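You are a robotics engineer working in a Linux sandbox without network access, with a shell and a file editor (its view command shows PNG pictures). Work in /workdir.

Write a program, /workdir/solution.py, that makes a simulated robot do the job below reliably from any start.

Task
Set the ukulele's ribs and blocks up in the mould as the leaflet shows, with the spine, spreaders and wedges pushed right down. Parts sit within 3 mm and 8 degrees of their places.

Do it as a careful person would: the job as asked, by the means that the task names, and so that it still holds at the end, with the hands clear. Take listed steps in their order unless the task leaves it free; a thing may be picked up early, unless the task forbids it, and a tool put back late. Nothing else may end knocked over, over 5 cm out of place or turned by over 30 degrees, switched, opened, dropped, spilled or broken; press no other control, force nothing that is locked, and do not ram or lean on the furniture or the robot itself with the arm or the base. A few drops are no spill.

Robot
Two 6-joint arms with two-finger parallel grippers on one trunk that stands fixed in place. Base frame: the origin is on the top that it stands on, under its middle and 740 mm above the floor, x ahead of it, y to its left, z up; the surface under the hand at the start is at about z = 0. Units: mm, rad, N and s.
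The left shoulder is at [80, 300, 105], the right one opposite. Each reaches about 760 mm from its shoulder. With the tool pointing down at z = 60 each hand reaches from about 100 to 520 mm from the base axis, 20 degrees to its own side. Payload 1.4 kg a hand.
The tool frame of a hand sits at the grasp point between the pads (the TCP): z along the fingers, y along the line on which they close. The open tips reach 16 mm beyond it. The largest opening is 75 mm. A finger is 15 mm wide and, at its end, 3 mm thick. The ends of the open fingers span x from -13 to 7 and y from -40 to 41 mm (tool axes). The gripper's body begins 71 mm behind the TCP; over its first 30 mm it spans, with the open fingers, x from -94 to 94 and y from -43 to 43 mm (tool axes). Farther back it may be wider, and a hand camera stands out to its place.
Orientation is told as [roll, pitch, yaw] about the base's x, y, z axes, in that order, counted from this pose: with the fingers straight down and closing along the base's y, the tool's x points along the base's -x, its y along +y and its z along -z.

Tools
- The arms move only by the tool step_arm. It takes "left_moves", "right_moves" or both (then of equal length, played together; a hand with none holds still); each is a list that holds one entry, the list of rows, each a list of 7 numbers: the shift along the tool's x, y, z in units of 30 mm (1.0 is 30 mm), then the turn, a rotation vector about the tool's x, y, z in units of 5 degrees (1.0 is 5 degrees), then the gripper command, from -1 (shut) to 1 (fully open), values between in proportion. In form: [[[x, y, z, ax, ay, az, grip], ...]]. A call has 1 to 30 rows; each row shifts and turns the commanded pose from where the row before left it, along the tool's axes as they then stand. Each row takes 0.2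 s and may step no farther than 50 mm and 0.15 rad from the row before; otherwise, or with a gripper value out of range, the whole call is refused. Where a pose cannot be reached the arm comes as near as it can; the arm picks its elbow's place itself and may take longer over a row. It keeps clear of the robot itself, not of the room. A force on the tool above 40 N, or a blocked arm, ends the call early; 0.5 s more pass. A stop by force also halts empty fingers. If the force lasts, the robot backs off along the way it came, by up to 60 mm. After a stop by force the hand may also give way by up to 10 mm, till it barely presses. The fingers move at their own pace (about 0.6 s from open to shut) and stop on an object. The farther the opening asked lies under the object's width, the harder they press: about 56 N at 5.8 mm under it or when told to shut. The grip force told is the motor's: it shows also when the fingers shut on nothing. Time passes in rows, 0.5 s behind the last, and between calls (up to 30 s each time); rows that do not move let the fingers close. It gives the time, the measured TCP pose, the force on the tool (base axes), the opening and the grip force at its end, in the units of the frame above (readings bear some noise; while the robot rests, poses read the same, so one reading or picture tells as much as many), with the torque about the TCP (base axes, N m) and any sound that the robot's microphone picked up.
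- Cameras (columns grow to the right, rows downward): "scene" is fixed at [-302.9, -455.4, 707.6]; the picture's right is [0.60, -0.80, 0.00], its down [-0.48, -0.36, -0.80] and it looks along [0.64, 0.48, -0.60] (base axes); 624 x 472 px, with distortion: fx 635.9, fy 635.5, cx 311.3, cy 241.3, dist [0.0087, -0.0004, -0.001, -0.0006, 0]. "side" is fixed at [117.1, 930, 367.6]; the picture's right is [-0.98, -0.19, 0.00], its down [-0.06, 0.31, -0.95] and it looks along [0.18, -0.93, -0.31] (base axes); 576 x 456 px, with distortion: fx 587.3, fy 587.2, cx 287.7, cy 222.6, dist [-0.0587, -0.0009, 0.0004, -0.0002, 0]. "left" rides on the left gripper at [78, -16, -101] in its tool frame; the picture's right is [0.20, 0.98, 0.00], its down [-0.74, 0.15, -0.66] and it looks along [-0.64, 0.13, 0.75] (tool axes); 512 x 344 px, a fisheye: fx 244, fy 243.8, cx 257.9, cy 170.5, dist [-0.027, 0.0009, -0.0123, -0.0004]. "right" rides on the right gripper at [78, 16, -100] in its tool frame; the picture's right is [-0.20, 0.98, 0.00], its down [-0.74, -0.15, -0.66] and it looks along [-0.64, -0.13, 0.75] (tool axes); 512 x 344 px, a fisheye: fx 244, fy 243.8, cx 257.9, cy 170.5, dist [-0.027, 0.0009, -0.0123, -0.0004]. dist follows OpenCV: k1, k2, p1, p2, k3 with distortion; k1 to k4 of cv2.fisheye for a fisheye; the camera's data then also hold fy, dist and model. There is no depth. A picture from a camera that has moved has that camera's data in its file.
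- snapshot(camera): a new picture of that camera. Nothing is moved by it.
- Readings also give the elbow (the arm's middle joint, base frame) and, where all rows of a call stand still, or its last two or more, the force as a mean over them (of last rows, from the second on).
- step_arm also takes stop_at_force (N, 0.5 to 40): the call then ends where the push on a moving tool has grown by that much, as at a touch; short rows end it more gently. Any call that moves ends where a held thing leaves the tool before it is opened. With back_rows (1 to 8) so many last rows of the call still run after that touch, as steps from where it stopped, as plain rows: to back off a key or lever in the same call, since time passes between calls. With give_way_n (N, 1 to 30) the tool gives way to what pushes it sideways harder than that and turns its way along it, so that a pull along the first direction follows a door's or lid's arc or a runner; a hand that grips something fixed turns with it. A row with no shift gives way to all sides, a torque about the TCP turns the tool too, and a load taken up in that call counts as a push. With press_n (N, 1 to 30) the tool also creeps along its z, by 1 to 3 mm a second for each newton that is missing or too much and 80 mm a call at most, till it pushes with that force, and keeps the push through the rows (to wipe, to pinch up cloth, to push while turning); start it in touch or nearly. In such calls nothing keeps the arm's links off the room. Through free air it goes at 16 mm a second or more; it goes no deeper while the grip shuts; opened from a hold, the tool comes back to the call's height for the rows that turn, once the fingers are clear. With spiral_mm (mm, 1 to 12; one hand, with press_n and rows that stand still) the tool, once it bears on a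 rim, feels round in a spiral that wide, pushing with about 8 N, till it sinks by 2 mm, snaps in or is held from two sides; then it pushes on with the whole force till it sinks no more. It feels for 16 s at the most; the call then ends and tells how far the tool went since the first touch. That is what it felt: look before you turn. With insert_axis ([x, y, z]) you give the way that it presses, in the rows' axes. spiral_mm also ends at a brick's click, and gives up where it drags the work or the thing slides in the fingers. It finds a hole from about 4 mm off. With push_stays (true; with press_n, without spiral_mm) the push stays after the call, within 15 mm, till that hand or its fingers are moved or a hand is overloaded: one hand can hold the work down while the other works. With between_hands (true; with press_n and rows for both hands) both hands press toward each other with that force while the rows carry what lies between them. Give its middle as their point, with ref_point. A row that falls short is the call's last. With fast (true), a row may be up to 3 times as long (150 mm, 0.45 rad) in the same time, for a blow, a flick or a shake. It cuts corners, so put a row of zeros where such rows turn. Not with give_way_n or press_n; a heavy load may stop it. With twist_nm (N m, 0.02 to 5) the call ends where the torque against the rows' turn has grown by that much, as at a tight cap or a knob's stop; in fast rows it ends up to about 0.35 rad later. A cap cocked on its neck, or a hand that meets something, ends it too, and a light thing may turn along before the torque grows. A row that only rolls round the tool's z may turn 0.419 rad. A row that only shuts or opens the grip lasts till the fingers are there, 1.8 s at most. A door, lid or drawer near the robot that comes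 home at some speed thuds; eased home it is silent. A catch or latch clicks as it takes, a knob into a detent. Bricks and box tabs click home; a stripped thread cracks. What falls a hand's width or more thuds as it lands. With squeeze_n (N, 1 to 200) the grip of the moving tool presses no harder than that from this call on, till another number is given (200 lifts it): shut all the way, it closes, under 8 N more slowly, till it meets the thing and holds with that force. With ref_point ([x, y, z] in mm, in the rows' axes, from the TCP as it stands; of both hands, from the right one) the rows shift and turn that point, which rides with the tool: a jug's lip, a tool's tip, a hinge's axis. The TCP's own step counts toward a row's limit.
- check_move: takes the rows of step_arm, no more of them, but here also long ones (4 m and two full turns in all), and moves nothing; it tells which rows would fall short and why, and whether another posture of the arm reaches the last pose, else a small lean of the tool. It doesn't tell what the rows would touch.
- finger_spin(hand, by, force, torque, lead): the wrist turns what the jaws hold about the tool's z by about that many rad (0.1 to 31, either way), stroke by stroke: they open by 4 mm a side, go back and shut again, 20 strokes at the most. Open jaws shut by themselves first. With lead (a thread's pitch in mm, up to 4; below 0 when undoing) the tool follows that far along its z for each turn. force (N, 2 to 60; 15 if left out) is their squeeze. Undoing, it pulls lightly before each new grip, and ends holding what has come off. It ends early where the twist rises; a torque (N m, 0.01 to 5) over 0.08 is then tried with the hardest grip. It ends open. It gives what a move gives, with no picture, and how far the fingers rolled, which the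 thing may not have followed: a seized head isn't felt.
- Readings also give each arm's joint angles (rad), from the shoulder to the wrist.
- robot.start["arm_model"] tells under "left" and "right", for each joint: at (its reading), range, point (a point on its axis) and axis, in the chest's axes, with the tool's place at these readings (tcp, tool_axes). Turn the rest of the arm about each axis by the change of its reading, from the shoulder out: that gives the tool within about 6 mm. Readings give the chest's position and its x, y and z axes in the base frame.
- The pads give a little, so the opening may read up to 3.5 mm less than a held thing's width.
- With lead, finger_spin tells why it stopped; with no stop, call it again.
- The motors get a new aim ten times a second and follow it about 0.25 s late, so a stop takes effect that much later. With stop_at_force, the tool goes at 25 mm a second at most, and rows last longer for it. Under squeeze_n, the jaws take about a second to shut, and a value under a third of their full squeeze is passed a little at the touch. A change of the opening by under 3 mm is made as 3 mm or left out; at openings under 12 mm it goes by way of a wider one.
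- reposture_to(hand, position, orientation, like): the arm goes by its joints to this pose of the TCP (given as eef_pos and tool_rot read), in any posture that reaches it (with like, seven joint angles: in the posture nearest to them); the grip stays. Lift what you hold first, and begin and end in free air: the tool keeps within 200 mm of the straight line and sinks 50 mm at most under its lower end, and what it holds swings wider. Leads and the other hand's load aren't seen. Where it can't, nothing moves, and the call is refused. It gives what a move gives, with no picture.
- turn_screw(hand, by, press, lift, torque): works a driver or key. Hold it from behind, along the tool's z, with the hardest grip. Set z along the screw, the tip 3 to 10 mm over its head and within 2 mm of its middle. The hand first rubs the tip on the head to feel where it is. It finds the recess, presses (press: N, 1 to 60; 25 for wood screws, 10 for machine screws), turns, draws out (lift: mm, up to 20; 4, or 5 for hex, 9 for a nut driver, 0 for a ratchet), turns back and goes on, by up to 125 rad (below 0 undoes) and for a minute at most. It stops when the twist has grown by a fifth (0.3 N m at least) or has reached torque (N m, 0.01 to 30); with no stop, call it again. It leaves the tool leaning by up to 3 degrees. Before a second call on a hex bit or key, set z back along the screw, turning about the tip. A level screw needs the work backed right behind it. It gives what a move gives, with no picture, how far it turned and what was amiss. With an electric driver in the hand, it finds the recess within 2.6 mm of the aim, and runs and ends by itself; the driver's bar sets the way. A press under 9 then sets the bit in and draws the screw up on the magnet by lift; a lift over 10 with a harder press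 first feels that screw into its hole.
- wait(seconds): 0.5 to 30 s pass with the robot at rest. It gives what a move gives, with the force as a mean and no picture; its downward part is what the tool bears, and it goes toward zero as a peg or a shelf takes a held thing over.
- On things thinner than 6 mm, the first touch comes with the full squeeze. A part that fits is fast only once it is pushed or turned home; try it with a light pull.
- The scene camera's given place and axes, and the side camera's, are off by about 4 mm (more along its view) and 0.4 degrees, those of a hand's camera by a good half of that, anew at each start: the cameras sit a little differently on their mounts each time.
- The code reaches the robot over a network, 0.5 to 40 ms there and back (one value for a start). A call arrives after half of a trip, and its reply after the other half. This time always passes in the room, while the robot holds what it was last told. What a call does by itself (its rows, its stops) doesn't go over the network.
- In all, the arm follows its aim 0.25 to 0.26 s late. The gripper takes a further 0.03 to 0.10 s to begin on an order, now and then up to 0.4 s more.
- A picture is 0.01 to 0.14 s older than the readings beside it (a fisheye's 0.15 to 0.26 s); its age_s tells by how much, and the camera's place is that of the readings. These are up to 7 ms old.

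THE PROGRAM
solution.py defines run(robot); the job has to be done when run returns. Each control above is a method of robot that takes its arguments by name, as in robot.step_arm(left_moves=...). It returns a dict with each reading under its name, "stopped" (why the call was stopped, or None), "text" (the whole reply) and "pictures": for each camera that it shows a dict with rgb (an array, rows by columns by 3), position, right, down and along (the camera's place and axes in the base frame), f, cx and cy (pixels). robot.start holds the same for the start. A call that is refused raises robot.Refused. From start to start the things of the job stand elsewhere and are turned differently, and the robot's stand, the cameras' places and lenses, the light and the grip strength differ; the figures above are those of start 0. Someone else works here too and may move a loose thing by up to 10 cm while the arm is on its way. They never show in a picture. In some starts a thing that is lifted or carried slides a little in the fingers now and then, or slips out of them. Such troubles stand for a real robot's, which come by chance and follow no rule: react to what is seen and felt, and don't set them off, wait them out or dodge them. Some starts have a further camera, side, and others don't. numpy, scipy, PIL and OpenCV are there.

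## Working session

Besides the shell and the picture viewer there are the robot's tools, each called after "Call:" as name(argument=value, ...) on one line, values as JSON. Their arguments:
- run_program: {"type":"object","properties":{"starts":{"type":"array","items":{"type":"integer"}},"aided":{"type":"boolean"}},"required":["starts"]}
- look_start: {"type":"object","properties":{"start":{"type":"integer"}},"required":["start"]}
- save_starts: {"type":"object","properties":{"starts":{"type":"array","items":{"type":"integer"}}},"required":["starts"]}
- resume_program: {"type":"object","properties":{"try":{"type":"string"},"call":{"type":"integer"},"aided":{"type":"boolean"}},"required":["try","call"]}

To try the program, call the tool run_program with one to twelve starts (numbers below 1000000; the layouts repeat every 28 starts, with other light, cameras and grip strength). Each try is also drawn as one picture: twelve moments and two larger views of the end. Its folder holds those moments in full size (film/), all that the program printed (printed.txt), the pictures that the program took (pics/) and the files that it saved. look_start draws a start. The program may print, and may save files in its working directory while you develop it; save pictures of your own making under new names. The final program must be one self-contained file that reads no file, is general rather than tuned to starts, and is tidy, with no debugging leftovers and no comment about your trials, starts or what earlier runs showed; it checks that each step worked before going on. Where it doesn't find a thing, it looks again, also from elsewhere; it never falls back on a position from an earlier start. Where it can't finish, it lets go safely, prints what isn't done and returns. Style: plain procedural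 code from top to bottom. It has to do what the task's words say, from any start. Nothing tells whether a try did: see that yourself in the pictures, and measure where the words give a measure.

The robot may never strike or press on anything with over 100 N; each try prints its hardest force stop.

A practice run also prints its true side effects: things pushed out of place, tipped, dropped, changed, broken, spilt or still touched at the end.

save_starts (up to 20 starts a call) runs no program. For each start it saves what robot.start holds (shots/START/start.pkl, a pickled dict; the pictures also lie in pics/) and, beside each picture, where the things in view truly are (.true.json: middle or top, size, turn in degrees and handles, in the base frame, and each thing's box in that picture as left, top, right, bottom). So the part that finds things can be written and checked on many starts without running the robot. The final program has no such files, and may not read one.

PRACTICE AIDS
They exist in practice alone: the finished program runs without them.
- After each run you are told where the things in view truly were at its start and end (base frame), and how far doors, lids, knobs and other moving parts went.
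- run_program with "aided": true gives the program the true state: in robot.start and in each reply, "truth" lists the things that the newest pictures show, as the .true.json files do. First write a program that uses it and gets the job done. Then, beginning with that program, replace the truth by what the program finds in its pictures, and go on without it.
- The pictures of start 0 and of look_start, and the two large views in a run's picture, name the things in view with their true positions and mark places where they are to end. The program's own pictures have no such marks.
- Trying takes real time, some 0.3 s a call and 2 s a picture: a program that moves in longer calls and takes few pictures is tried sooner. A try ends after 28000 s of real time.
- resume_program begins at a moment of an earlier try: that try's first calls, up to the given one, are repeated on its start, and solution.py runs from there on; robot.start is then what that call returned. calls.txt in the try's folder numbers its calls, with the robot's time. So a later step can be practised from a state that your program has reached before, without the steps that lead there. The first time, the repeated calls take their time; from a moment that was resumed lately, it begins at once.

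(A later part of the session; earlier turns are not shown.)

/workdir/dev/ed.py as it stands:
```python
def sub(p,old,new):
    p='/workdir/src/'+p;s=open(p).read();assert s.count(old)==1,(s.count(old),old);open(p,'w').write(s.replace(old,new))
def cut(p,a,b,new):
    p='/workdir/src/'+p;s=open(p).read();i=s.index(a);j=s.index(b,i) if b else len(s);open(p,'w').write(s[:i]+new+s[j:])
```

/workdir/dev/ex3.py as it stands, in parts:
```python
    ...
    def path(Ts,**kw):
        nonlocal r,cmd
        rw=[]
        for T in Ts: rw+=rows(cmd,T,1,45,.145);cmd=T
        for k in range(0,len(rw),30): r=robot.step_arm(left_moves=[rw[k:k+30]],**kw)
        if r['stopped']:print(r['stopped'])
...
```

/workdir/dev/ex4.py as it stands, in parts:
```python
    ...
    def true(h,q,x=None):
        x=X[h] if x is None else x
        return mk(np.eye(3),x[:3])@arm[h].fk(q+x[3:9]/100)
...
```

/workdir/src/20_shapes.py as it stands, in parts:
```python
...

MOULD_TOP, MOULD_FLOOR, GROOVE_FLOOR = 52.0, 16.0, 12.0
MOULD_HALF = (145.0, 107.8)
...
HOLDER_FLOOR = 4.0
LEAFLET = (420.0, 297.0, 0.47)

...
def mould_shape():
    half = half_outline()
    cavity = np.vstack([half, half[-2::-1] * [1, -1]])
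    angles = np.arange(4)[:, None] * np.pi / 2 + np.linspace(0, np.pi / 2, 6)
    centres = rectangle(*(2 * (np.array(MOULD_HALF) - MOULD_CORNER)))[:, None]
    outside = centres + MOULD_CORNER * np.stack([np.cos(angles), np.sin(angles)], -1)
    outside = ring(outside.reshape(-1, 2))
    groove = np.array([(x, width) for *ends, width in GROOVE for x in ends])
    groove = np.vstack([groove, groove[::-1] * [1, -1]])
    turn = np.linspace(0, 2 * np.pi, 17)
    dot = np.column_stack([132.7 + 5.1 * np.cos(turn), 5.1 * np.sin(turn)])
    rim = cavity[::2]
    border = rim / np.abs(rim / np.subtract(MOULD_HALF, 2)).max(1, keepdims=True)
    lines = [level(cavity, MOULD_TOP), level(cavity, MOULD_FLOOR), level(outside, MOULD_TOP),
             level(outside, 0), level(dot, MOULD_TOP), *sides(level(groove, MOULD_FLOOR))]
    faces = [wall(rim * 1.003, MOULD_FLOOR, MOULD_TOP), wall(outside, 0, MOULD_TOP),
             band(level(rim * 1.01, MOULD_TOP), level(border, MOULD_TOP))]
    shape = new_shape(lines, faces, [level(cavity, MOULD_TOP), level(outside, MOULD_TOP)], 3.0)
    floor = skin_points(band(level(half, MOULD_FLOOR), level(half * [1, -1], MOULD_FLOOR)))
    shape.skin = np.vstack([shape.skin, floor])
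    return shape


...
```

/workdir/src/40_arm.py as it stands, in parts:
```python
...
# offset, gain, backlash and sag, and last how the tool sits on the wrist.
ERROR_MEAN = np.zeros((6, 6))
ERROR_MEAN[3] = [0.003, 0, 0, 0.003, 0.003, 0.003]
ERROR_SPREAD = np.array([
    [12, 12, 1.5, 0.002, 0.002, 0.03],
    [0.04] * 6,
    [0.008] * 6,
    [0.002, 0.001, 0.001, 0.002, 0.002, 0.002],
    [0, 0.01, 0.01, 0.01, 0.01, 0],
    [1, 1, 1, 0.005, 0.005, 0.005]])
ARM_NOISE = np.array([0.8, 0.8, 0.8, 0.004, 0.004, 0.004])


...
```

```bash
cd /workdir; cat src/50_motion.py src/60_looking.py
```

```text
# ---------------------------------------------------------------------------------------------
# Moving without touching anything
# ---------------------------------------------------------------------------------------------

PARKED = np.array([1.1, -0.55, 2.05, 1.25, 0.0, 0.0])
TRAVEL_MARGIN = 14.0
FAR = 40.0
WORK_AREA_SIDE = 490.0


def where_is(arm):
    return tool_pose(arm, arm.joints, arm.slack)


def other_arm(job, arm):
    return job.arms[job.arms[0] is arm]


def grip_value(opening):
    return float(np.clip(2 * opening / WIDEST - 1, -1, 1))


def send(job, arm, commands, **options):
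    """Command these joint angles, one a row, and take in the readings."""
    rows = []
    for joints in commands:
        for pose in between(arm.command, links(arm, joints)[-1], 28.0):
            step = untwist(inverse(arm.command) @ pose)
            rows.append([*(step[:3] / 30).tolist(), *(np.degrees(step[3:]) / 5).tolist(), arm.grip])
            arm.command = pose
    for first in range(0, len(rows), 30):
        try:
            job.reply = job.robot.step_arm(**{arm.name + "_moves": [rows[first:first + 30]]},
                                           **options)
        except job.robot.Refused as refusal:
            raise Setback(f"the robot refused a move: {refusal}") from None
        if job.reply["stopped"]:
            arm.command = read_pose(job.reply, arm.name)
            break
    arm.joints = solve_joints(arm, read_pose(job.reply, arm.name))
    arm.opening = job.reply[arm.name + "_opening"]
    if not job.reply["stopped"]:
        arm.slack = np.tanh(3 * (commands[-1] - arm.joints) / FRICTION)


def against_friction(arm, path):
    """The commands that make the joints, which trail them, follow a path of readings."""
    resting = arm.joints
    command = resting + np.clip(solve_joints(arm, arm.command) - resting, *arm.lag)
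    commands = []
    for joints in path:
        moving = np.abs(joints - resting) > 0.0015
        command = np.where(moving, joints + np.where(joints > resting, *arm.lag[::-1]), command)
        resting = np.where(moving, joints, resting)
        commands.append(np.clip(command, *arm.limits.T))
    return commands


def follow(job, arm, path):
    """Move through free air along a path of readings, and learn how the joints trail."""
    if joint_room(arm, np.array(path)).min() < 0:
        raise Setback("a pose is out of reach")
    before, commands = arm.joints, against_friction(arm, path)
    send(job, arm, commands)
    check_move_ended(job, arm)
    lag = np.clip(commands[-1] - arm.joints, -2 * FRICTION, 2 * FRICTION)
    for joint in np.flatnonzero(np.abs(arm.joints - before) > 0.004):
        way = int(commands[-1][joint] > path[-1][joint])
        arm.lag[way, joint] += 0.3 * (lag[joint] - arm.lag[way, joint])
    arm.lag = np.clip(arm.lag, [-1.8 * FRICTION, 0.3 * FRICTION], [-0.3 * FRICTION, 1.8 * FRICTION])


def check_move_ended(job, arm):
    if job.reply["stopped"]:
        raise Setback(job.reply["stopped"])


def glide(job, arm, goal, spacing=8.0):
    """Move the tool straight to a pose."""
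    follow(job, arm, joints_for(arm, between(where_is(arm), goal, spacing)))


def tube(line, radius):
    centres = along(line, 15.0)[0]
    ways = unit(np.array([w for w in itertools.product((-1, 0, 1), repeat=3) if any(w)], float))
    return (centres[:, None] + radius * ways).reshape(-1, 3)


def obstacles(job, arm, ignored=()):
    """Points on all that the hand must not touch, from the lowest to the highest."""
    other = other_arm(job, arm)
    bones = [joint[:3, 3] for joint in links(other, other.joints if other.parked else
                                             PARKED * [other.side, 1, 1, 1, 1, 1])]
    robot = [tube([(0, 0, 0), (0, 0, 80)], 55), tube([(0, 0, 80), (0, 0, 400)], 28),
             tube([arm.foot, arm.foot + (0, 0, 110)], 48), tube(bones[:5], 55),
             tube(bones[4:], 90)]
    points = [apply(arm.base @ twist(arm.errors[0]), np.vstack(robot)), job.surroundings]
    points += [apply(thing.pose, thing.shape.skin) for thing in job.things
               if thing.pose is not None and thing is not arm.held
               and not any(thing is other for other in ignored)]
    points = np.vstack(points).astype(np.float32)
    return points[points[:, Z].argsort()]


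@functools.lru_cache(None)
def hand_hulls(opening):
    return [(corners, np.unique(ConvexHull(corners).equations.round(4), axis=0))
            for corners in gripper_pieces(opening)]


def clearance(points, pose, opening, load=None, enough=FAR):
    """The distance, up to enough, from the hand at this pose to the points and the table.

    load is a shape in the hand, with its pose there.
    """
    hulls = hand_hulls(round(opening))
    corners = np.vstack([piece for piece, _ in hulls])
    if load is not None:
        shape, in_hand = load
        corners = np.vstack([corners, apply(in_hand, shape.points[::4])])
    placed = apply(pose, corners)
    low, high = placed.min(0) - enough, placed.max(0) + enough
    points = points[slice(*np.searchsorted(points[:, Z], [low[Z], high[Z]]))]
    points = points[((points[:, :2] > low[:2]) & (points[:, :2] < high[:2])).all(1)]
    points = apply(inverse(pose), points)
    least = min(enough, placed[:, Z].min())
    for piece, planes in hulls if len(points) else ():
        near = points[((points > piece.min(0) - least) & (points < piece.max(0) + least)).all(1)]
        least = (near @ planes[:, :3].T + planes[:, 3]).max(1).min(initial=least)
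    if load is not None and len(points) and least > 0:
        distances = shape.tree.query(apply(inverse(in_hand), points), distance_upper_bound=least)
        least = distances[0].min(initial=least)
    return least


def joint_line(arm, start, end, spacing):
    """Readings from start (left out) to end, so that the hand goes about spacing mm a step."""
    probes = links(arm, np.linspace(start, end, 6))[-1]
    steps = untwist(inverse(probes[:-1]) @ probes[1:])
    length = np.maximum(norm(steps[:, :3], axis=1), 200 * norm(steps[:, 3:], axis=1)).max() * 5
    return np.linspace(start, end, int(length / spacing) + 2)[1:]


def detours(start, goal):
    """Lists of readings to pass on the way, the most direct first."""
    yield []
    rise, draw_in = np.array([0, -1, 0, 0, 0, 0]), np.array([0, -1.3, 1, 0, 0, 0])
    for up in (0.1, 0.2, 0.35):
        yield [(start + goal) / 2 + up * rise]
        yield [start + up * rise, goal + up * rise]
    chance = np.random.default_rng(0)
    for count in range(150):
        vias = [start, goal] if count % 2 else [start + chance.random() * (goal - start)]
        yield [via + 0.4 * chance.random() * rise + 0.5 * chance.random() * draw_in
               + chance.normal(0, 0.1, 6) for via in vias]


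def find_way(job, arm, goal, points):
    load = None if arm.held is None else (arm.held.shape, arm.in_hand)
    opening = arm.opening if arm.held else (arm.grip + 1) * WIDEST / 2

    def room(pose, enough):
        return clearance(points, pose, opening, load, enough)

    ends = tool_pose(arm, np.array([arm.joints, goal]))
    end_rooms = np.array([room(pose, TRAVEL_MARGIN) for pose in ends]) - 1
    for vias in detours(arm.joints, goal):
        stops = [arm.joints, *vias, goal]
        if vias and joint_room(arm, np.array(vias)).min() < 0.04:
            continue
        poses = tool_pose(arm, np.vstack([joint_line(arm, a, b, 9.0)
                                          for a, b in zip(stops, stops[1:])]))
        from_ends = norm(poses[:, None, :3, 3] - ends[:, :3, 3], axis=-1)
        needed = np.minimum((end_rooms + 0.1 * from_ends).min(1), TRAVEL_MARGIN)
        order = np.random.default_rng(0).permutation(len(poses))
        if all(room(poses[k], TRAVEL_MARGIN) >= needed[k] for k in order):
            return stops
    return None


def travel(job, arm, goal):
    """Go to the goal readings round all that is known to be in the way."""
    stops = find_way(job, arm, goal, obstacles(job, arm))
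    if stops is None:
        raise Setback("there is no free way for the hand")
    arm.parked = False
    path = np.vstack([joint_line(arm, a, b, 24.0) for a, b in zip(stops, stops[1:])])
    first, last = (arm.joints + path[0]) / 2, path[-2:].mean(0)
    follow(job, arm, [first, *path[:-1], last, goal])


def park(job, arm):
    if not arm.parked:
        travel(job, arm, PARKED * [arm.side, 1, 1, 1, 1, 1])
        arm.parked = True


def take_turn(job, arm):
    """Make room for this arm."""
    park(job, other_arm(job, arm))
# ---------------------------------------------------------------------------------------------
# Looking with the hand cameras
# ---------------------------------------------------------------------------------------------

SAFE_HEIGHT = 120.0
WORK_AREA = np.array([[-380.0, -450.0], [300.0, 450.0]])


def blockers(job, ignored=None):
    return [apply(thing.pose, thing.shape.faces) for thing in job.things
            if thing.pose is not None and thing is not ignored]


def snapshot(job, camera):
    return job.robot.snapshot(camera=camera)["pictures"][camera]


def calibrate_mount(arm, pictures):
    """Find where the camera truly sits on the hand from its pictures of the open fingers."""
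    views = [new_view(picture, arm.mount) for picture in pictures]
    found = fit(views, fingers_shape(arm.opening), np.eye(4), [2.5] * 3 + [0.002] * 3, arm.mount,
                sigmas=(9, 7, 5, *NARROWING))
    if found.quality > 0.3:
        arm.mount = inverse(found.pose) @ arm.mount
    arm.eye = views[0]
    mask_gripper(arm.eye, arm.mount, 0.0)


def look(job, arm):
    """Take a picture. Where it shows the mould, that fixes the camera and teaches the arm."""
    tool = where_is(arm)
    view = new_view(snapshot(job, arm.name), tool @ arm.mount)
    mask_gripper(view, arm.mount, arm.opening)
    if arm.held is not None:
        arm.held.pose = tool @ arm.in_hand
    found = fit_widely(view, job.mould.shape, np.eye(4), 1.5 * tool_spread(arm), tool,
                       blockers(job, job.mould))
    view.quality, view.count = found.quality, found.count
    view.fixed = found.quality > 0.5 and found.count > (60 if len(arm.sightings) > 3 else 250)
    if view.fixed:
        tool = inverse(found.pose) @ tool
        view.pose = tool @ arm.mount
        weight = np.linalg.cholesky(inverse(found.covariance + np.diag(ARM_NOISE ** 2))).T
        arm.sightings.append((arm.joints, arm.slack, tool, weight))
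        calibrate(arm)
    view.tool = tool
    if arm.held is not None:
        arm.held.pose = tool @ arm.in_hand
    return view


def lookouts(arm):
    """Many postures with the hand well above the parts and looking down."""
    chance = np.random.default_rng(1)
    joints = chance.uniform([-2.9, -0.9, 0.3, 0, -0.5, -2], [2.9, 1.3, 2.7, 0, 0.5, 2], (120000, 6))
    joints[:, 3] = np.pi - chance.uniform(-0.2, 0.8, len(joints)) - joints[:, 1] - joints[:, 2]
    joints = joints[joint_room(arm, joints) > 0.08]
    height = apply(links(arm, joints)[-1], np.array([[0, 0, FINGERTIP], [100, 0, -75]]))[..., Z]
    return joints[(height.min(1) > SAFE_HEIGHT + 15) & (height[:, 0] < 300)]


def view_worth(arm, cameras, points):
    """How well each camera pose shows each point, from 0 to 1."""
    rays = points - cameras[:, None, :3, 3]
    usable = cv2.erode(arm.eye.usable, np.ones((25, 25), np.uint8))
    shown = at_pixels(usable, to_pixels(arm.eye.lens, rays @ cameras[:, :3, :3]))
    distance = norm(rays, axis=-1)
    steep = np.clip((-rays[..., Z] / distance - 0.35) / 0.3, 0, 1)
    return shown * steep * np.minimum(1, 230 / distance) ** 1.5


def look_at(job, arm, points, weights=1.0, earlier=()):
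    """Look at the points from where they show best, apart from the earlier views."""
    take_turn(job, arm)
    cameras = tool_pose(arm, arm.lookouts) @ arm.mount
    near = norm(cameras[:, None, :2, 3] - points[::4, :2], axis=-1).min(1) < 300
    joints, cameras = arm.lookouts[near][:5000], cameras[near][:5000]
    worth = (view_worth(arm, cameras, points) * weights).sum(1)
    for view in earlier:
        worth *= 1 - 0.8 * np.exp(-(norm(cameras[:, :3, 3] - view.pose[:3, 3], axis=1) / 110) ** 2)
    worth /= 1 + 0.03 * np.abs(joints - arm.joints).sum(1)
    if arm.held is None:
        arm.grip = -1.0
    in_the_way = obstacles(job, arm)
    for k in np.argsort(-worth)[:400]:
        if worth[k] > 0 and clearance(in_the_way, cameras[k] @ inverse(arm.mount), 30) >= FAR:
            travel(job, arm, joints[k])
            return look(job, arm)
    return None


def find_mould(view):
    """The mould's pose in the base frame, as one view shows it, and how well it fits."""
    shape, (low, high) = mould_shape(), np.array([[100.0, -450.0], [600.0, 450.0]])
    best = SimpleNamespace(quality=0.0)
    for pose in search_plan(plan_edges([view], MOULD_TOP, low, high), low, shape.top, 5):
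        for flip in (0, np.pi):
            found = fit([view], shape, pose @ spin(Z, flip), (20, 20, 10, 0.05, 0.05, 0.1))
            best = max(best, found, key=lambda result: result.quality)
    return best


def locate_mould(job):
    """Tie both arms' frames to the mould, from the fixed cameras or else from the hands."""
    def views():
        for camera in ("scene", "side"):
            if camera in job.robot.start["pictures"]:
                yield snapshot(job, camera)
        for spot in itertools.product((260, 330), (0, 150, -150)):
            arm = job.arms[spot[Y] < 0]
            take_turn(job, arm)
            swing = np.arctan2(spot[Y] - arm.foot[Y], spot[X] - arm.foot[X])
            travel(job, arm, np.array([swing, -0.25, 1.6, 1.45, 0, 0]))
            yield snapshot(job, arm.name)

    best = SimpleNamespace(quality=0.0)
    for picture in views():
        found = find_mould(new_view(picture, camera_pose(picture)))
        best = max(best, found, key=lambda result: result.quality)
        if best.quality > 0.6:
            break
    if best.quality < 0.4:
        raise Setback("the mould was not found")
    mould = shift(*best.pose[:2, 3]) @ spin(Z, np.arctan2(best.pose[Y, X], best.pose[X, X]))
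    for arm in job.arms:
        arm.base = inverse(mould)
    job.mould.pose = np.eye(4)
    job.leaflet.pose = shift(MOULD_HALF[X] + 15)
    ys, xs, zs = np.meshgrid([-WORK_AREA_SIDE, WORK_AREA_SIDE], range(60, 400, 10), range(0, 300, 10))
    job.surroundings = np.column_stack([xs.ravel(), ys.ravel(), zs.ravel()])


def survey(job, count):
    """Look over the whole work area with both hands; count is the number of views for each."""
    xs, ys = np.meshgrid(*(np.arange(low + 60, high - 40, 45) for low, high in WORK_AREA.T))
    spots = level(np.column_stack([xs.ravel(), ys.ravel()]), 40)
    spots = spots[(np.abs(spots[:, :2]) > MOULD_HALF).any(1)
                  & ((spots[:, X] < MOULD_HALF[X] + 20) | (np.abs(spots[:, Y]) > LEAFLET[0] / 2))]
    need, views = np.ones(len(spots)), []
    for arm in sorted(job.arms, key=lambda arm: arm.parked):
        own = []
        while len(arm.sightings) < 4:
            if len(own) == 9:
                raise Setback(f"the {arm.name} hand's camera cannot make out the mould")
            own.append(look_at(job, arm, job.mould.shape.points[::20], earlier=own))
        feet = [apply(a.base, a.foot[None]) for a in (arm, other_arm(job, arm))]
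        nearer = np.clip(0.5 + (norm(spots - feet[1], axis=1) - norm(spots - feet[0], axis=1)) / 200, 0, 1)
        for k in range(len(own) + count):
            if k == len(own):
                own.append(look_at(job, arm, spots, need * nearer, own))
            need *= 1 - 0.7 * view_worth(arm, own[k].pose[None], spots)[0]
        views += own
    return views


def set_out(robot):
    """Raise and park both arms, and learn where the cameras and the mould are."""
    start = robot.start
    job = SimpleNamespace(robot=robot, reply=start, surroundings=np.zeros((0, 3)),
                          arms=[new_arm(start, name) for name in ("left", "right")])
    job.mould = SimpleNamespace(name="mould", shape=mould_shape(), pose=None)
    job.leaflet = SimpleNamespace(name="leaflet", shape=leaflet_shape(), pose=None)
    job.things = [job.mould, job.leaflet]
    for arm in job.arms:
        follow(job, arm, joint_line(arm, arm.joints, arm.joints - [0, 0.25, 0, 0, 0, 0], 20.0))
        follow(job, arm, joint_line(arm, arm.joints, np.append(arm.joints[0], PARKED[1:]), 24.0))
        calibrate_mount(arm, [start["pictures"][arm.name], snapshot(job, arm.name)])
        arm.lookouts = lookouts(arm)
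        park(job, arm)
    locate_mould(job)
    return job
```

```bash
cd /workdir; cat dev/tail.py dev/show.py dev/load.py dev/build.py dev/ed.py dev/ex6.py
```

```text
# ---- development tail: logging and checkpoints (never part of the final program) ----
import pickle as _pk, time as _time, os as _os, sys as _sys, glob as _glob, traceback as _tb
np.set_printoptions(precision=2, suppress=True, linewidth=200)
_L = dict(views=[], moves=[], notes=[]); _N = [0]; _J = [None]
def _six(T):
    v = untwist(T); return np.r_[v[:3], np.degrees(v[3:])]
class _Robot:
    def __init__(s, r): s._r = r; s.start = r.start; s.Refused = r.Refused; s.truth = r.start.get('truth')
    def __getattr__(s, k):
        f = getattr(s._r, k)
        def g(**kw):
            out = f(**kw); _N[0] += 1
            if 'truth' in out: s.truth = out['truth']
            if out.get('stopped'): print(f'   [{_N[0]}] STOP', out['stopped'][:230])
            if 'sound' in out.get('text', '') or 'microphone' in out.get('text', ''): print(f'   [{_N[0]}] SOUND', [l for l in out['text'].split('\n') if 'sound' in l or 'microphone' in l])
            if 'out of reach' in out.get('text', '') or 'short' in out.get('text', '')[:300]: print(f'   [{_N[0]}] REACH', out['text'][:200].replace('\n', ' '))
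            return out
        return g
def _state(job): return [(t.name, None if t.pose is None else t.pose.copy()) for t in job.things]
_send = send
def send(job, arm, commands, **o):
    q0 = arm.joints; _J[0] = job
    _send(job, arm, commands, **o); r = job.reply; h = arm.name
    _L['moves'].append(dict(n=_N[0], arm=h, cmd=np.array(commands[-1]), q0=q0, q=arm.joints, F=r[h + '_wrist_force'], M=r[h + '_wrist_torque'], op=arm.opening, t=r['t'], stop=r['stopped'], tool=where_is(arm), rows=len(commands)))
_look = look
def look(job, arm):
    pred = where_is(arm); v = _look(job, arm)
    _L['views'].append(dict(n=_N[0], arm=arm.name, lens=v.lens, pose=v.pose, tool=v.tool, pred=pred, mount=arm.mount, opening=arm.opening, fixed=v.fixed, quality=v.quality, count=v.count, things=_state(job), held=arm.held and arm.held.name, in_hand=arm.in_hand, q=arm.joints, slack=arm.slack, truth=job.robot.truth, base=arm.base @ twist(arm.errors[0])))
    v.n = _N[0]
    if _VERBOSE: print(f'   [{_N[0]}] look {arm.name} q={v.quality:.2f} n={v.count:.0f} {"fixed" if v.fixed else "FREE"}', _six(inverse(pred) @ v.tool))
    return v
def _checkpoint(job, tag):
    r = job.robot; job.robot = None
    _pk.dump((job, _N[0]), open(f'ck_{_N[0]:04d}_{tag.replace(" ", "_")}.pkl', 'wb')); job.robot = r
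    print(f'== checkpoint call {_N[0]} t={job.reply["t"]} {tag}')
def _resume(robot):
    for f in sorted(_glob.glob(open('/workdir/dev/resume.txt').read().strip() + '/ck_*.pkl')):
        job, n = _pk.load(open(f, 'rb'))
        if abs(job.reply['t'] - robot.start['t']) < .05 or n == int(_os.environ.get('CK', -1)):
            job.robot = robot; _N[0] = 0; print('resumed', f); return job
    raise Exception('no checkpoint at t=%s' % robot.start['t'])
def _finish():
    _pk.dump(_L, open('log.pkl', 'wb'))
_VERBOSE = True
import load
from S import *
from mont import mont
import pickle,json,glob
def rgb(view):
    return np.clip(view.colours[...,:3]@np.linalg.inv(CHANNELS[:3]).T,0,255).astype(np.uint8)
def draw(view,items,s=2,crop=None,blockers=None,flip=True,mask=False):
    """items: (shape,pose)"""
    im=rgb(view)[...,::-1].copy()
    if mask: im[view.usable==0]=im[view.usable==0]//2+np.array([60,0,60],np.uint8)
    im=cv2.resize(im,None,fx=s,fy=s,interpolation=cv2.INTER_CUBIC)
    B=[apply(T,h.faces) for h,T in items] if blockers is None else blockers
    for h,T in items:
        i=visible_edges(view,h,T,B)
        for u in np.round((project(view,apply(T,h.points[i]))+.5)*s-.5).astype(int): cv2.circle(im,(int(u[0]),int(u[1])),1 if s>2 else 0,(255,255,0),-1)
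    if flip and view.lens['model']=='fisheye': im=im[::-1,::-1]
    if crop: im=im[int(crop[1]*s):int(crop[3]*s),int(crop[0]*s):int(crop[2]*s)]
    return np.ascontiguousarray(im)
def start(s): return pickle.load(open(f'/workdir/shots/{s}/start.pkl','rb'))
def truth(s):
    seen={}
    for f in sorted(glob.glob(f'/workdir/shots/{s%28}/pics/*.true.json')):
        for t in json.load(open(f))['things']: seen[(t['name'],tuple(t['centre']))]=t
    return list(seen.values())
def mouldxy(s):
    w=np.array([t['centre'] for t in truth(s) if 'wedge' in t['name']]).mean(0)
    return np.array([w[0]-65,w[1],0])
def six(T):
    v=untwist(T);return np.r_[v[:3],np.degrees(v[3:])]
import os
def runlog(d): return pickle.load(open(f'/workdir/runs/{d}/log.pkl','rb'))
def logview(d,e,mask=True):
    f=picfiles(d)[e['n']]
    v=new_view(dict(e['lens'],rgb=cv2.imread(f)[...,::-1]),e['pose'])
    if mask:mask_gripper(v,e['mount'],e['opening'])
    v.fixed=e['fixed'];v.n=e['n'];v.tool=e['tool'];return v
@functools.lru_cache(None)
def picfiles(d):
    calls=[l.split() for l in open(f'/workdir/runs/{d}/calls.txt')];n=[int(c[0]) for c in calls if 'snapshot' in c[3]]
    F=sorted((f for f in glob.glob(f'/workdir/runs/{d}/pics/*.png') if int(os.path.basename(f).split('_')[0])>0),key=lambda f:int(os.path.basename(f).split('_')[0]))
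    return dict(zip(n[::-1],F[::-1]))
import glob,sys,types,os
def source(extra=()):
    return '\n\n'.join(open(f).read() for f in sorted(glob.glob('/workdir/src/*.py'))+list(extra))
S=types.ModuleType('S');sys.modules['S']=S
open('/tmp/S_all.py','w').write(source())
exec(compile(source(),'/tmp/S_all.py','exec'),S.__dict__)
import numpy as np
np.set_printoptions(precision=2,suppress=True,linewidth=200)
import sys,glob
s='\n\n'.join(open(f).read() for f in sorted(glob.glob('/workdir/src/*.py'))+['/workdir/dev/'+a+'.py' for a in sys.argv[1:]])
compile(s,'solution.py','exec');open('/workdir/solution.py','w').write(s);print(len(s.split('\n')),'lines')
def sub(p,old,new):
    p='/workdir/src/'+p;s=open(p).read();assert s.count(old)==1,(s.count(old),old);open(p,'w').write(s.replace(old,new))
def cut(p,a,b,new):
    p='/workdir/src/'+p;s=open(p).read();i=s.index(a);j=s.index(b,i) if b else len(s);open(p,'w').write(s[:i]+new+s[j:])
def run(robot):
    robot=_Robot(robot);t=_time.process_time()
    try:
        job=set_out(robot);print('mould',_six(inverse(job.arms[0].base)),_time.process_time()-t)
        survey(job,5);_checkpoint(job,'surveyed');print(_time.process_time()-t)
        for a in job.arms:print(a.errors*[[1,1,1,1e3,1e3,1e3],[1e3]*6,[1e3]*6,[1e3]*6,[1e3]*6,[1,1,1,1e3,1e3,1e3]],a.lag*1e3)
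    finally:_finish()
```

View /workdir/start0/pics/000_scene.png

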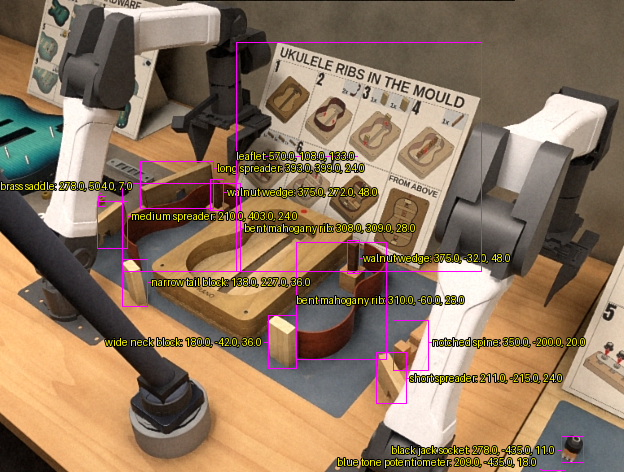

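```bash
cd /workdir; cat > /tmp/e.py <<'E'
import sys;sys.path.insert(0,'/workdir/dev')
from ed import *
cut('20_shapes.py','MOULD_TOP, MOULD_FLOOR','LEAFLET = ','''MOULD_TOP, MOULD_FLOOR, GROOVE_FLOOR = 50.0, 14.0, 10.0
MOULD_HALF = (145.0, 107.6)
MOULD_CORNER = 20.3
BEARINGS = [0, 8, 16, 24, 32, 42, 54, 66, 78, 90, 102, 114, 126, 138, 150, 160, 170, 180]
CAVITY = [118.7, 119.35, 119.3, 116.25, 109.25, 93.55, 69.45, 57.65, 56.1, 60.4, 71.25, 85.8,
          99.6, 112.0, 119.65, 121.05, 120.3, 118.85]
GROOVE = [(115.0, 96.9, 19.4), (96.9, 85.5, 7.5), (85.5, -86.5, 9.4), (-86.5, -98.7, 7.5),
          (-98.7, -115.3, 15.4)]
RIB_PLAY, RIB_THICKNESS, RIB_HEIGHT, RIB_MIDDLE = 0.4, 2.6, 54.8, 50.0
SPINE = (170.6, 18.0, 39.6)
SPINE_NOTCHES = (-59.0, 23.0, 69.0)
SPINE_NOTCH_WIDTH, SPINE_NOTCH_FLOOR = 17.8, 21.6
SPREADER_THICKNESS, SPREADER_HEIGHT = 16.0, 46.3
SPREADER_NOTCH = (20.0, 17.5)
SPREADER_BEVEL = (2.0, 4.0)
BLOCK_HEIGHT = 71.4
WEDGE = (12.0, 14.0, 86.0)
WEDGE_POINT = (8.0, 25.0)
HOLDER = (32.0, 32.0, 35.2)
HOLDER_FLOOR = 4.0
''')
sub('20_shapes.py','132.7 + 5.1 * np.cos(turn), 5.1 * np.sin(turn)','132.3 + 5.5 * np.cos(turn), 5.5 * np.sin(turn)')
cut('40_arm.py','ERROR_MEAN = np.zeros','ARM_NOISE','''ERROR_MEAN = np.zeros((6, 6))
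ERROR_MEAN[2:5] = np.array([[-4, -2, -3, -4, -7, -3], [4, 1.5, 1.2, 3.5, 4.5, 12],
                            [0, 3, 8, 5, 4, 0]]) / 1000
ERROR_SPREAD = np.array([
    [12, 12, 1.5, 0.002, 0.002, 0.03],
    [0.04] * 6,
    [0.006] * 6,
    [0.001, 0.001, 0.001, 0.0015, 0.0015, 0.004],
    [0, 0.007, 0.007, 0.007, 0.007, 0],
    [1, 1, 1, 0.005, 0.005, 0.005]])
''')
sub('40_arm.py','0.8, 0.8, 0.8, 0.004, 0.004, 0.004','0.8, 0.8, 0.8, 0.004, 0.004, 0.008')
E
python3 /tmp/e.py; cat dev/t21.py; python3 -c "
import json;print(json.dumps(json.load(open('shots/0/pics/000_scene.true.json')))[:2500])"; ls runs/009_start6 | head -20; head -5 runs/009_start6/calls.txt
```

```text
import sys,time;sys.path.insert(0,'/workdir/dev')
from bundle import *
C=pickle.load(open('/tmp/cams.pkl','rb'))
def rib(P,side):
    S.RIB_PLAY,S.RIB_THICKNESS,S.RIB_HEIGHT=P['play'],P['rt'],P['rh']
    S.CAVITY=[P[f'r{i}'] for i in range(18)]
    def rl(side,inset):
        line=half_outline(P['play']+inset);line[0,1]=P['e0'];line[-1,1]=P['e1'];return (line-[0,50])*[1,side]
    S.rib_line=rl;return rib_shape(side)
def up(h,P):h.points=h.points+[0,0,P['tz']];h.faces=h.faces+[0,0,P['tz']];return h
def spine(P):
    S.SPINE=(P['sl'],P['st'],P['sh']);S.SPINE_NOTCHES=(P['n1'],P['n2'],P['n3']);S.SPINE_NOTCH_WIDTH=P['nw'];S.SPINE_NOTCH_FLOOR=P['nf'];return spine_shape()
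def spr(P,k):
    S.SPREADER_THICKNESS,S.SPREADER_HEIGHT,S.SPREADER_NOTCH,S.SPREADER_BEVEL=P['pt'],P['ph'],(P['pw'],P['pd']),(P['bx'],P['bz']);return spreader_shape(P[k])
def wedge(P):
    h=block_shape(P['wx'],P['wy'],50);h.points=h.points+[0,0,P['wtop']-50];h.faces=h.faces+[0,0,P['wtop']-50];k=h.points[:,2]>P['wtop']-48.9
    g=block_shape(P['hx'],P['hy'],P['hz']);return SimpleNamespace(points=np.vstack([h.points[k],g.points]),tangents=np.vstack([h.tangents[k],g.tangents]),faces=np.vstack([h.faces,g.faces]),red_side=None)
B={'neck':lambda P:block_shape(P['kw'],P['kt'],P['kh']),'tail block':lambda P:block_shape(P['tw'],P['tt'],P['kh']),'spine':spine,'long':lambda P:spr(P,'long'),'medium':lambda P:spr(P,'medium'),'short':lambda P:spr(P,'short'),'ribL':lambda P:rib(P,1),'ribR':lambda P:rib(P,-1),'wedge':wedge}
P=dict(tz=2,play=.6,rt=2.5,rh=55,e0=.6,e1=.6,sl=171,st=18,sh=40,n1=-59.2,n2=23,n3=69,nw=18,nf=22,pt=16,ph=47,pw=19.5,pd=18,bx=3,bz=8,long=152,medium=116,short=98,kw=38,kt=18,kh=72,tw=30,tt=16,wx=12,wy=14,wtop=91,hx=30,hy=31,hz=35)
R=[118.57,119.22,119.18,116.13,109.1,93.39,69.3,57.52,55.98,60.28,71.11,85.63,99.48,111.84,119.52,120.93,120.19,118.73]
for i in range(18):P[f'r{i}']=R[i]
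items=[];M=mould_shape()
for d,s in(('009_start25',25),('009_start6',6)):
    V=[]
    for e in runlog(d)['views']:
        if (d,e['n']) in C: v=logview(d,e);v.pose=C[d,e['n']];V.append(v)
    its=[]
    for t in truth(s):
        k=[k for k in('rib','neck','tail block','spine','long','medium','short','wedge') if k in t['name']]
        if not k:continue
        k=k[0];c=np.array(t['centre'])-mouldxy(s);T=shift(c[0],c[1])@spin(Z,np.radians(t['yaw']))
        if k=='rib':sg=np.sign(c[1]);k='ribL' if sg>0 else 'ribR';T=T@spin(Z,-sg*np.pi/2)@shift(0,sg*9.5)
        b=lambda P,k=k:up(B[k](P),P)
        its.append(dict(views=[v for v in V if norm(v.pose[:3,3]-T[:3,3])<400],build=b,key=k,pose=T,expected=T,spread=(3,3,0,0,0,.03),k=k))
    for it in its:it['blockers']=[M.faces]+[apply(o['pose'],o['build'](P).faces) for o in its if o is not it]
    items+=its
free=[k for k in P if k not in('play',)]
P,sd=bundle(items,P,free,(2,1.5,1,1,.8,.7,.7),lam=2);print({k:round(float(P[k]),2) for k in free});print(np.array([P[f'r{i}'] for i in range(18)])-R)
for it in items:print(it['k'],len(it['views']),six(inverse(it['expected'])@it['pose'])[[0,1,5]],end='; ')
{"time_s": 0.0, "things": [{"name": "bent mahogany rib", "centre": [310.0, -60.0, 28.0], "size": [80.0, 236.0, 55.0], "yaw": -90.0, "tilt": 0, "foot_top_z": [0.0, 55.0], "box": [296, 242, 386, 359]}, {"name": "bent mahogany rib", "centre": [308.0, 309.0, 28.0], "size": [80.0, 236.0, 55.0], "yaw": 86.0, "tilt": 180, "foot_top_z": [0.0, 55.0], "box": [122, 183, 240, 271]}, {"name": "wide neck block", "centre": [180.0, -42.0, 36.0], "size": [38.0, 18.0, 72.0], "yaw": -94.0, "tilt": 0, "foot_top_z": [0.0, 72.0], "box": [268, 315, 296, 368]}, {"name": "narrow tail block", "centre": [138.0, 227.0, 36.0], "size": [30.0, 16.0, 72.0], "yaw":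 -104.0, "tilt": 0, "foot_top_z": [0.0, 72.0], "box": [122, 259, 147, 306]}, {"name": "notched spine", "centre": [350.0, -200.0, 20.0], "size": [171.0, 18.0, 40.0], "yaw": -11.0, "tilt": 0, "foot_top_z": [0.0, 40.0], "box": [393, 320, 428, 370]}, {"name": "long spreader", "centre": [393.0, 399.0, 24.0], "size": [152.0, 16.0, 47.0], "yaw": 168.0, "tilt": 0, "foot_top_z": [0.0, 47.0], "box": [140, 161, 213, 208]}, {"name": "short spreader", "centre": [211.0, -215.0, 24.0], "size": [98.0, 16.0, 47.0], "yaw": -125.0, "tilt": 0, "foot_top_z": [0.0, 47.0], "box": [376, 352, 406, 403]}, {"name": "medium spreader", "centre": [210.0, 403.0, 24.0], "size": [116.0, 16.0, 47.0], "yaw": 11.0, "tilt": 0, "foot_top_z": [0.0, 47.0], "box": [97, 201, 127, 248]}, {"name": "walnut wedge", "centre": [375.0, -32.0, 48.0], "size": [12.0, 14.0, 87.0], "yaw": 0.0, "tilt": 0, "foot_top_z": [4.0, 91.0], "box": [347, 240, 359, 273]}, {"name": "walnut wedge", "centre": [375.0, 272.0, 48.0], "size": [12.0, 14.0, 87.0], "yaw": 0.0, "tilt": 0, "foot_top_z": [4.0, 91.0], "box": [210, 179, 223, 210]}, {"name": "black jack socket", "centre": [278.0, -435.0, 11.0], "size": [20.0, 33.0, 21.0], "yaw": -90.0, "tilt": 0, "foot_top_z": [0.0, 21.0], "box": [561, 436, 583, 462]}, {"name": "brass saddle", "centre": [278.0, 456.0, 7.0], "size": [18.0, 15.0, 14.0], "yaw": -90.0, "tilt": 0, "foot_top_z": [0.0, 14.0]}, {"name": "leaflet", "centre": [570.0, 108.0, 133.0], "size": [420.0, 193.0, 265.0], "yaw": -89.0, "tilt": 0, "foot_top_z": [0.0, 265.0], "box": [236, 42, 481, 271]}, {"name": "blue tone potentiometer", "centre": [209.0, -435.0, 18.0], "size": [24.0, 35.0, 36.0], "yaw": -90.0, "tilt": 0, "foot_top_z": [0.0, 36.0], "box": [543, 470, 565, 482]}, {"name": "brass thumb nut", "centre": [228.0, 458.0, 5.0], "size":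 [18.0, 17.0, 10.0], "yaw": -90.0, "tilt": 0, "foot_t
calls.txt
ck_0198_surveyed.pkl
film
film.png
log.pkl
pics
printed.txt
solution.py
1 1.4 s step_arm
2 3.4 s step_arm
3 3.4 s snapshot
4 6.8 s step_arm
5 8.1 s step_arm
```

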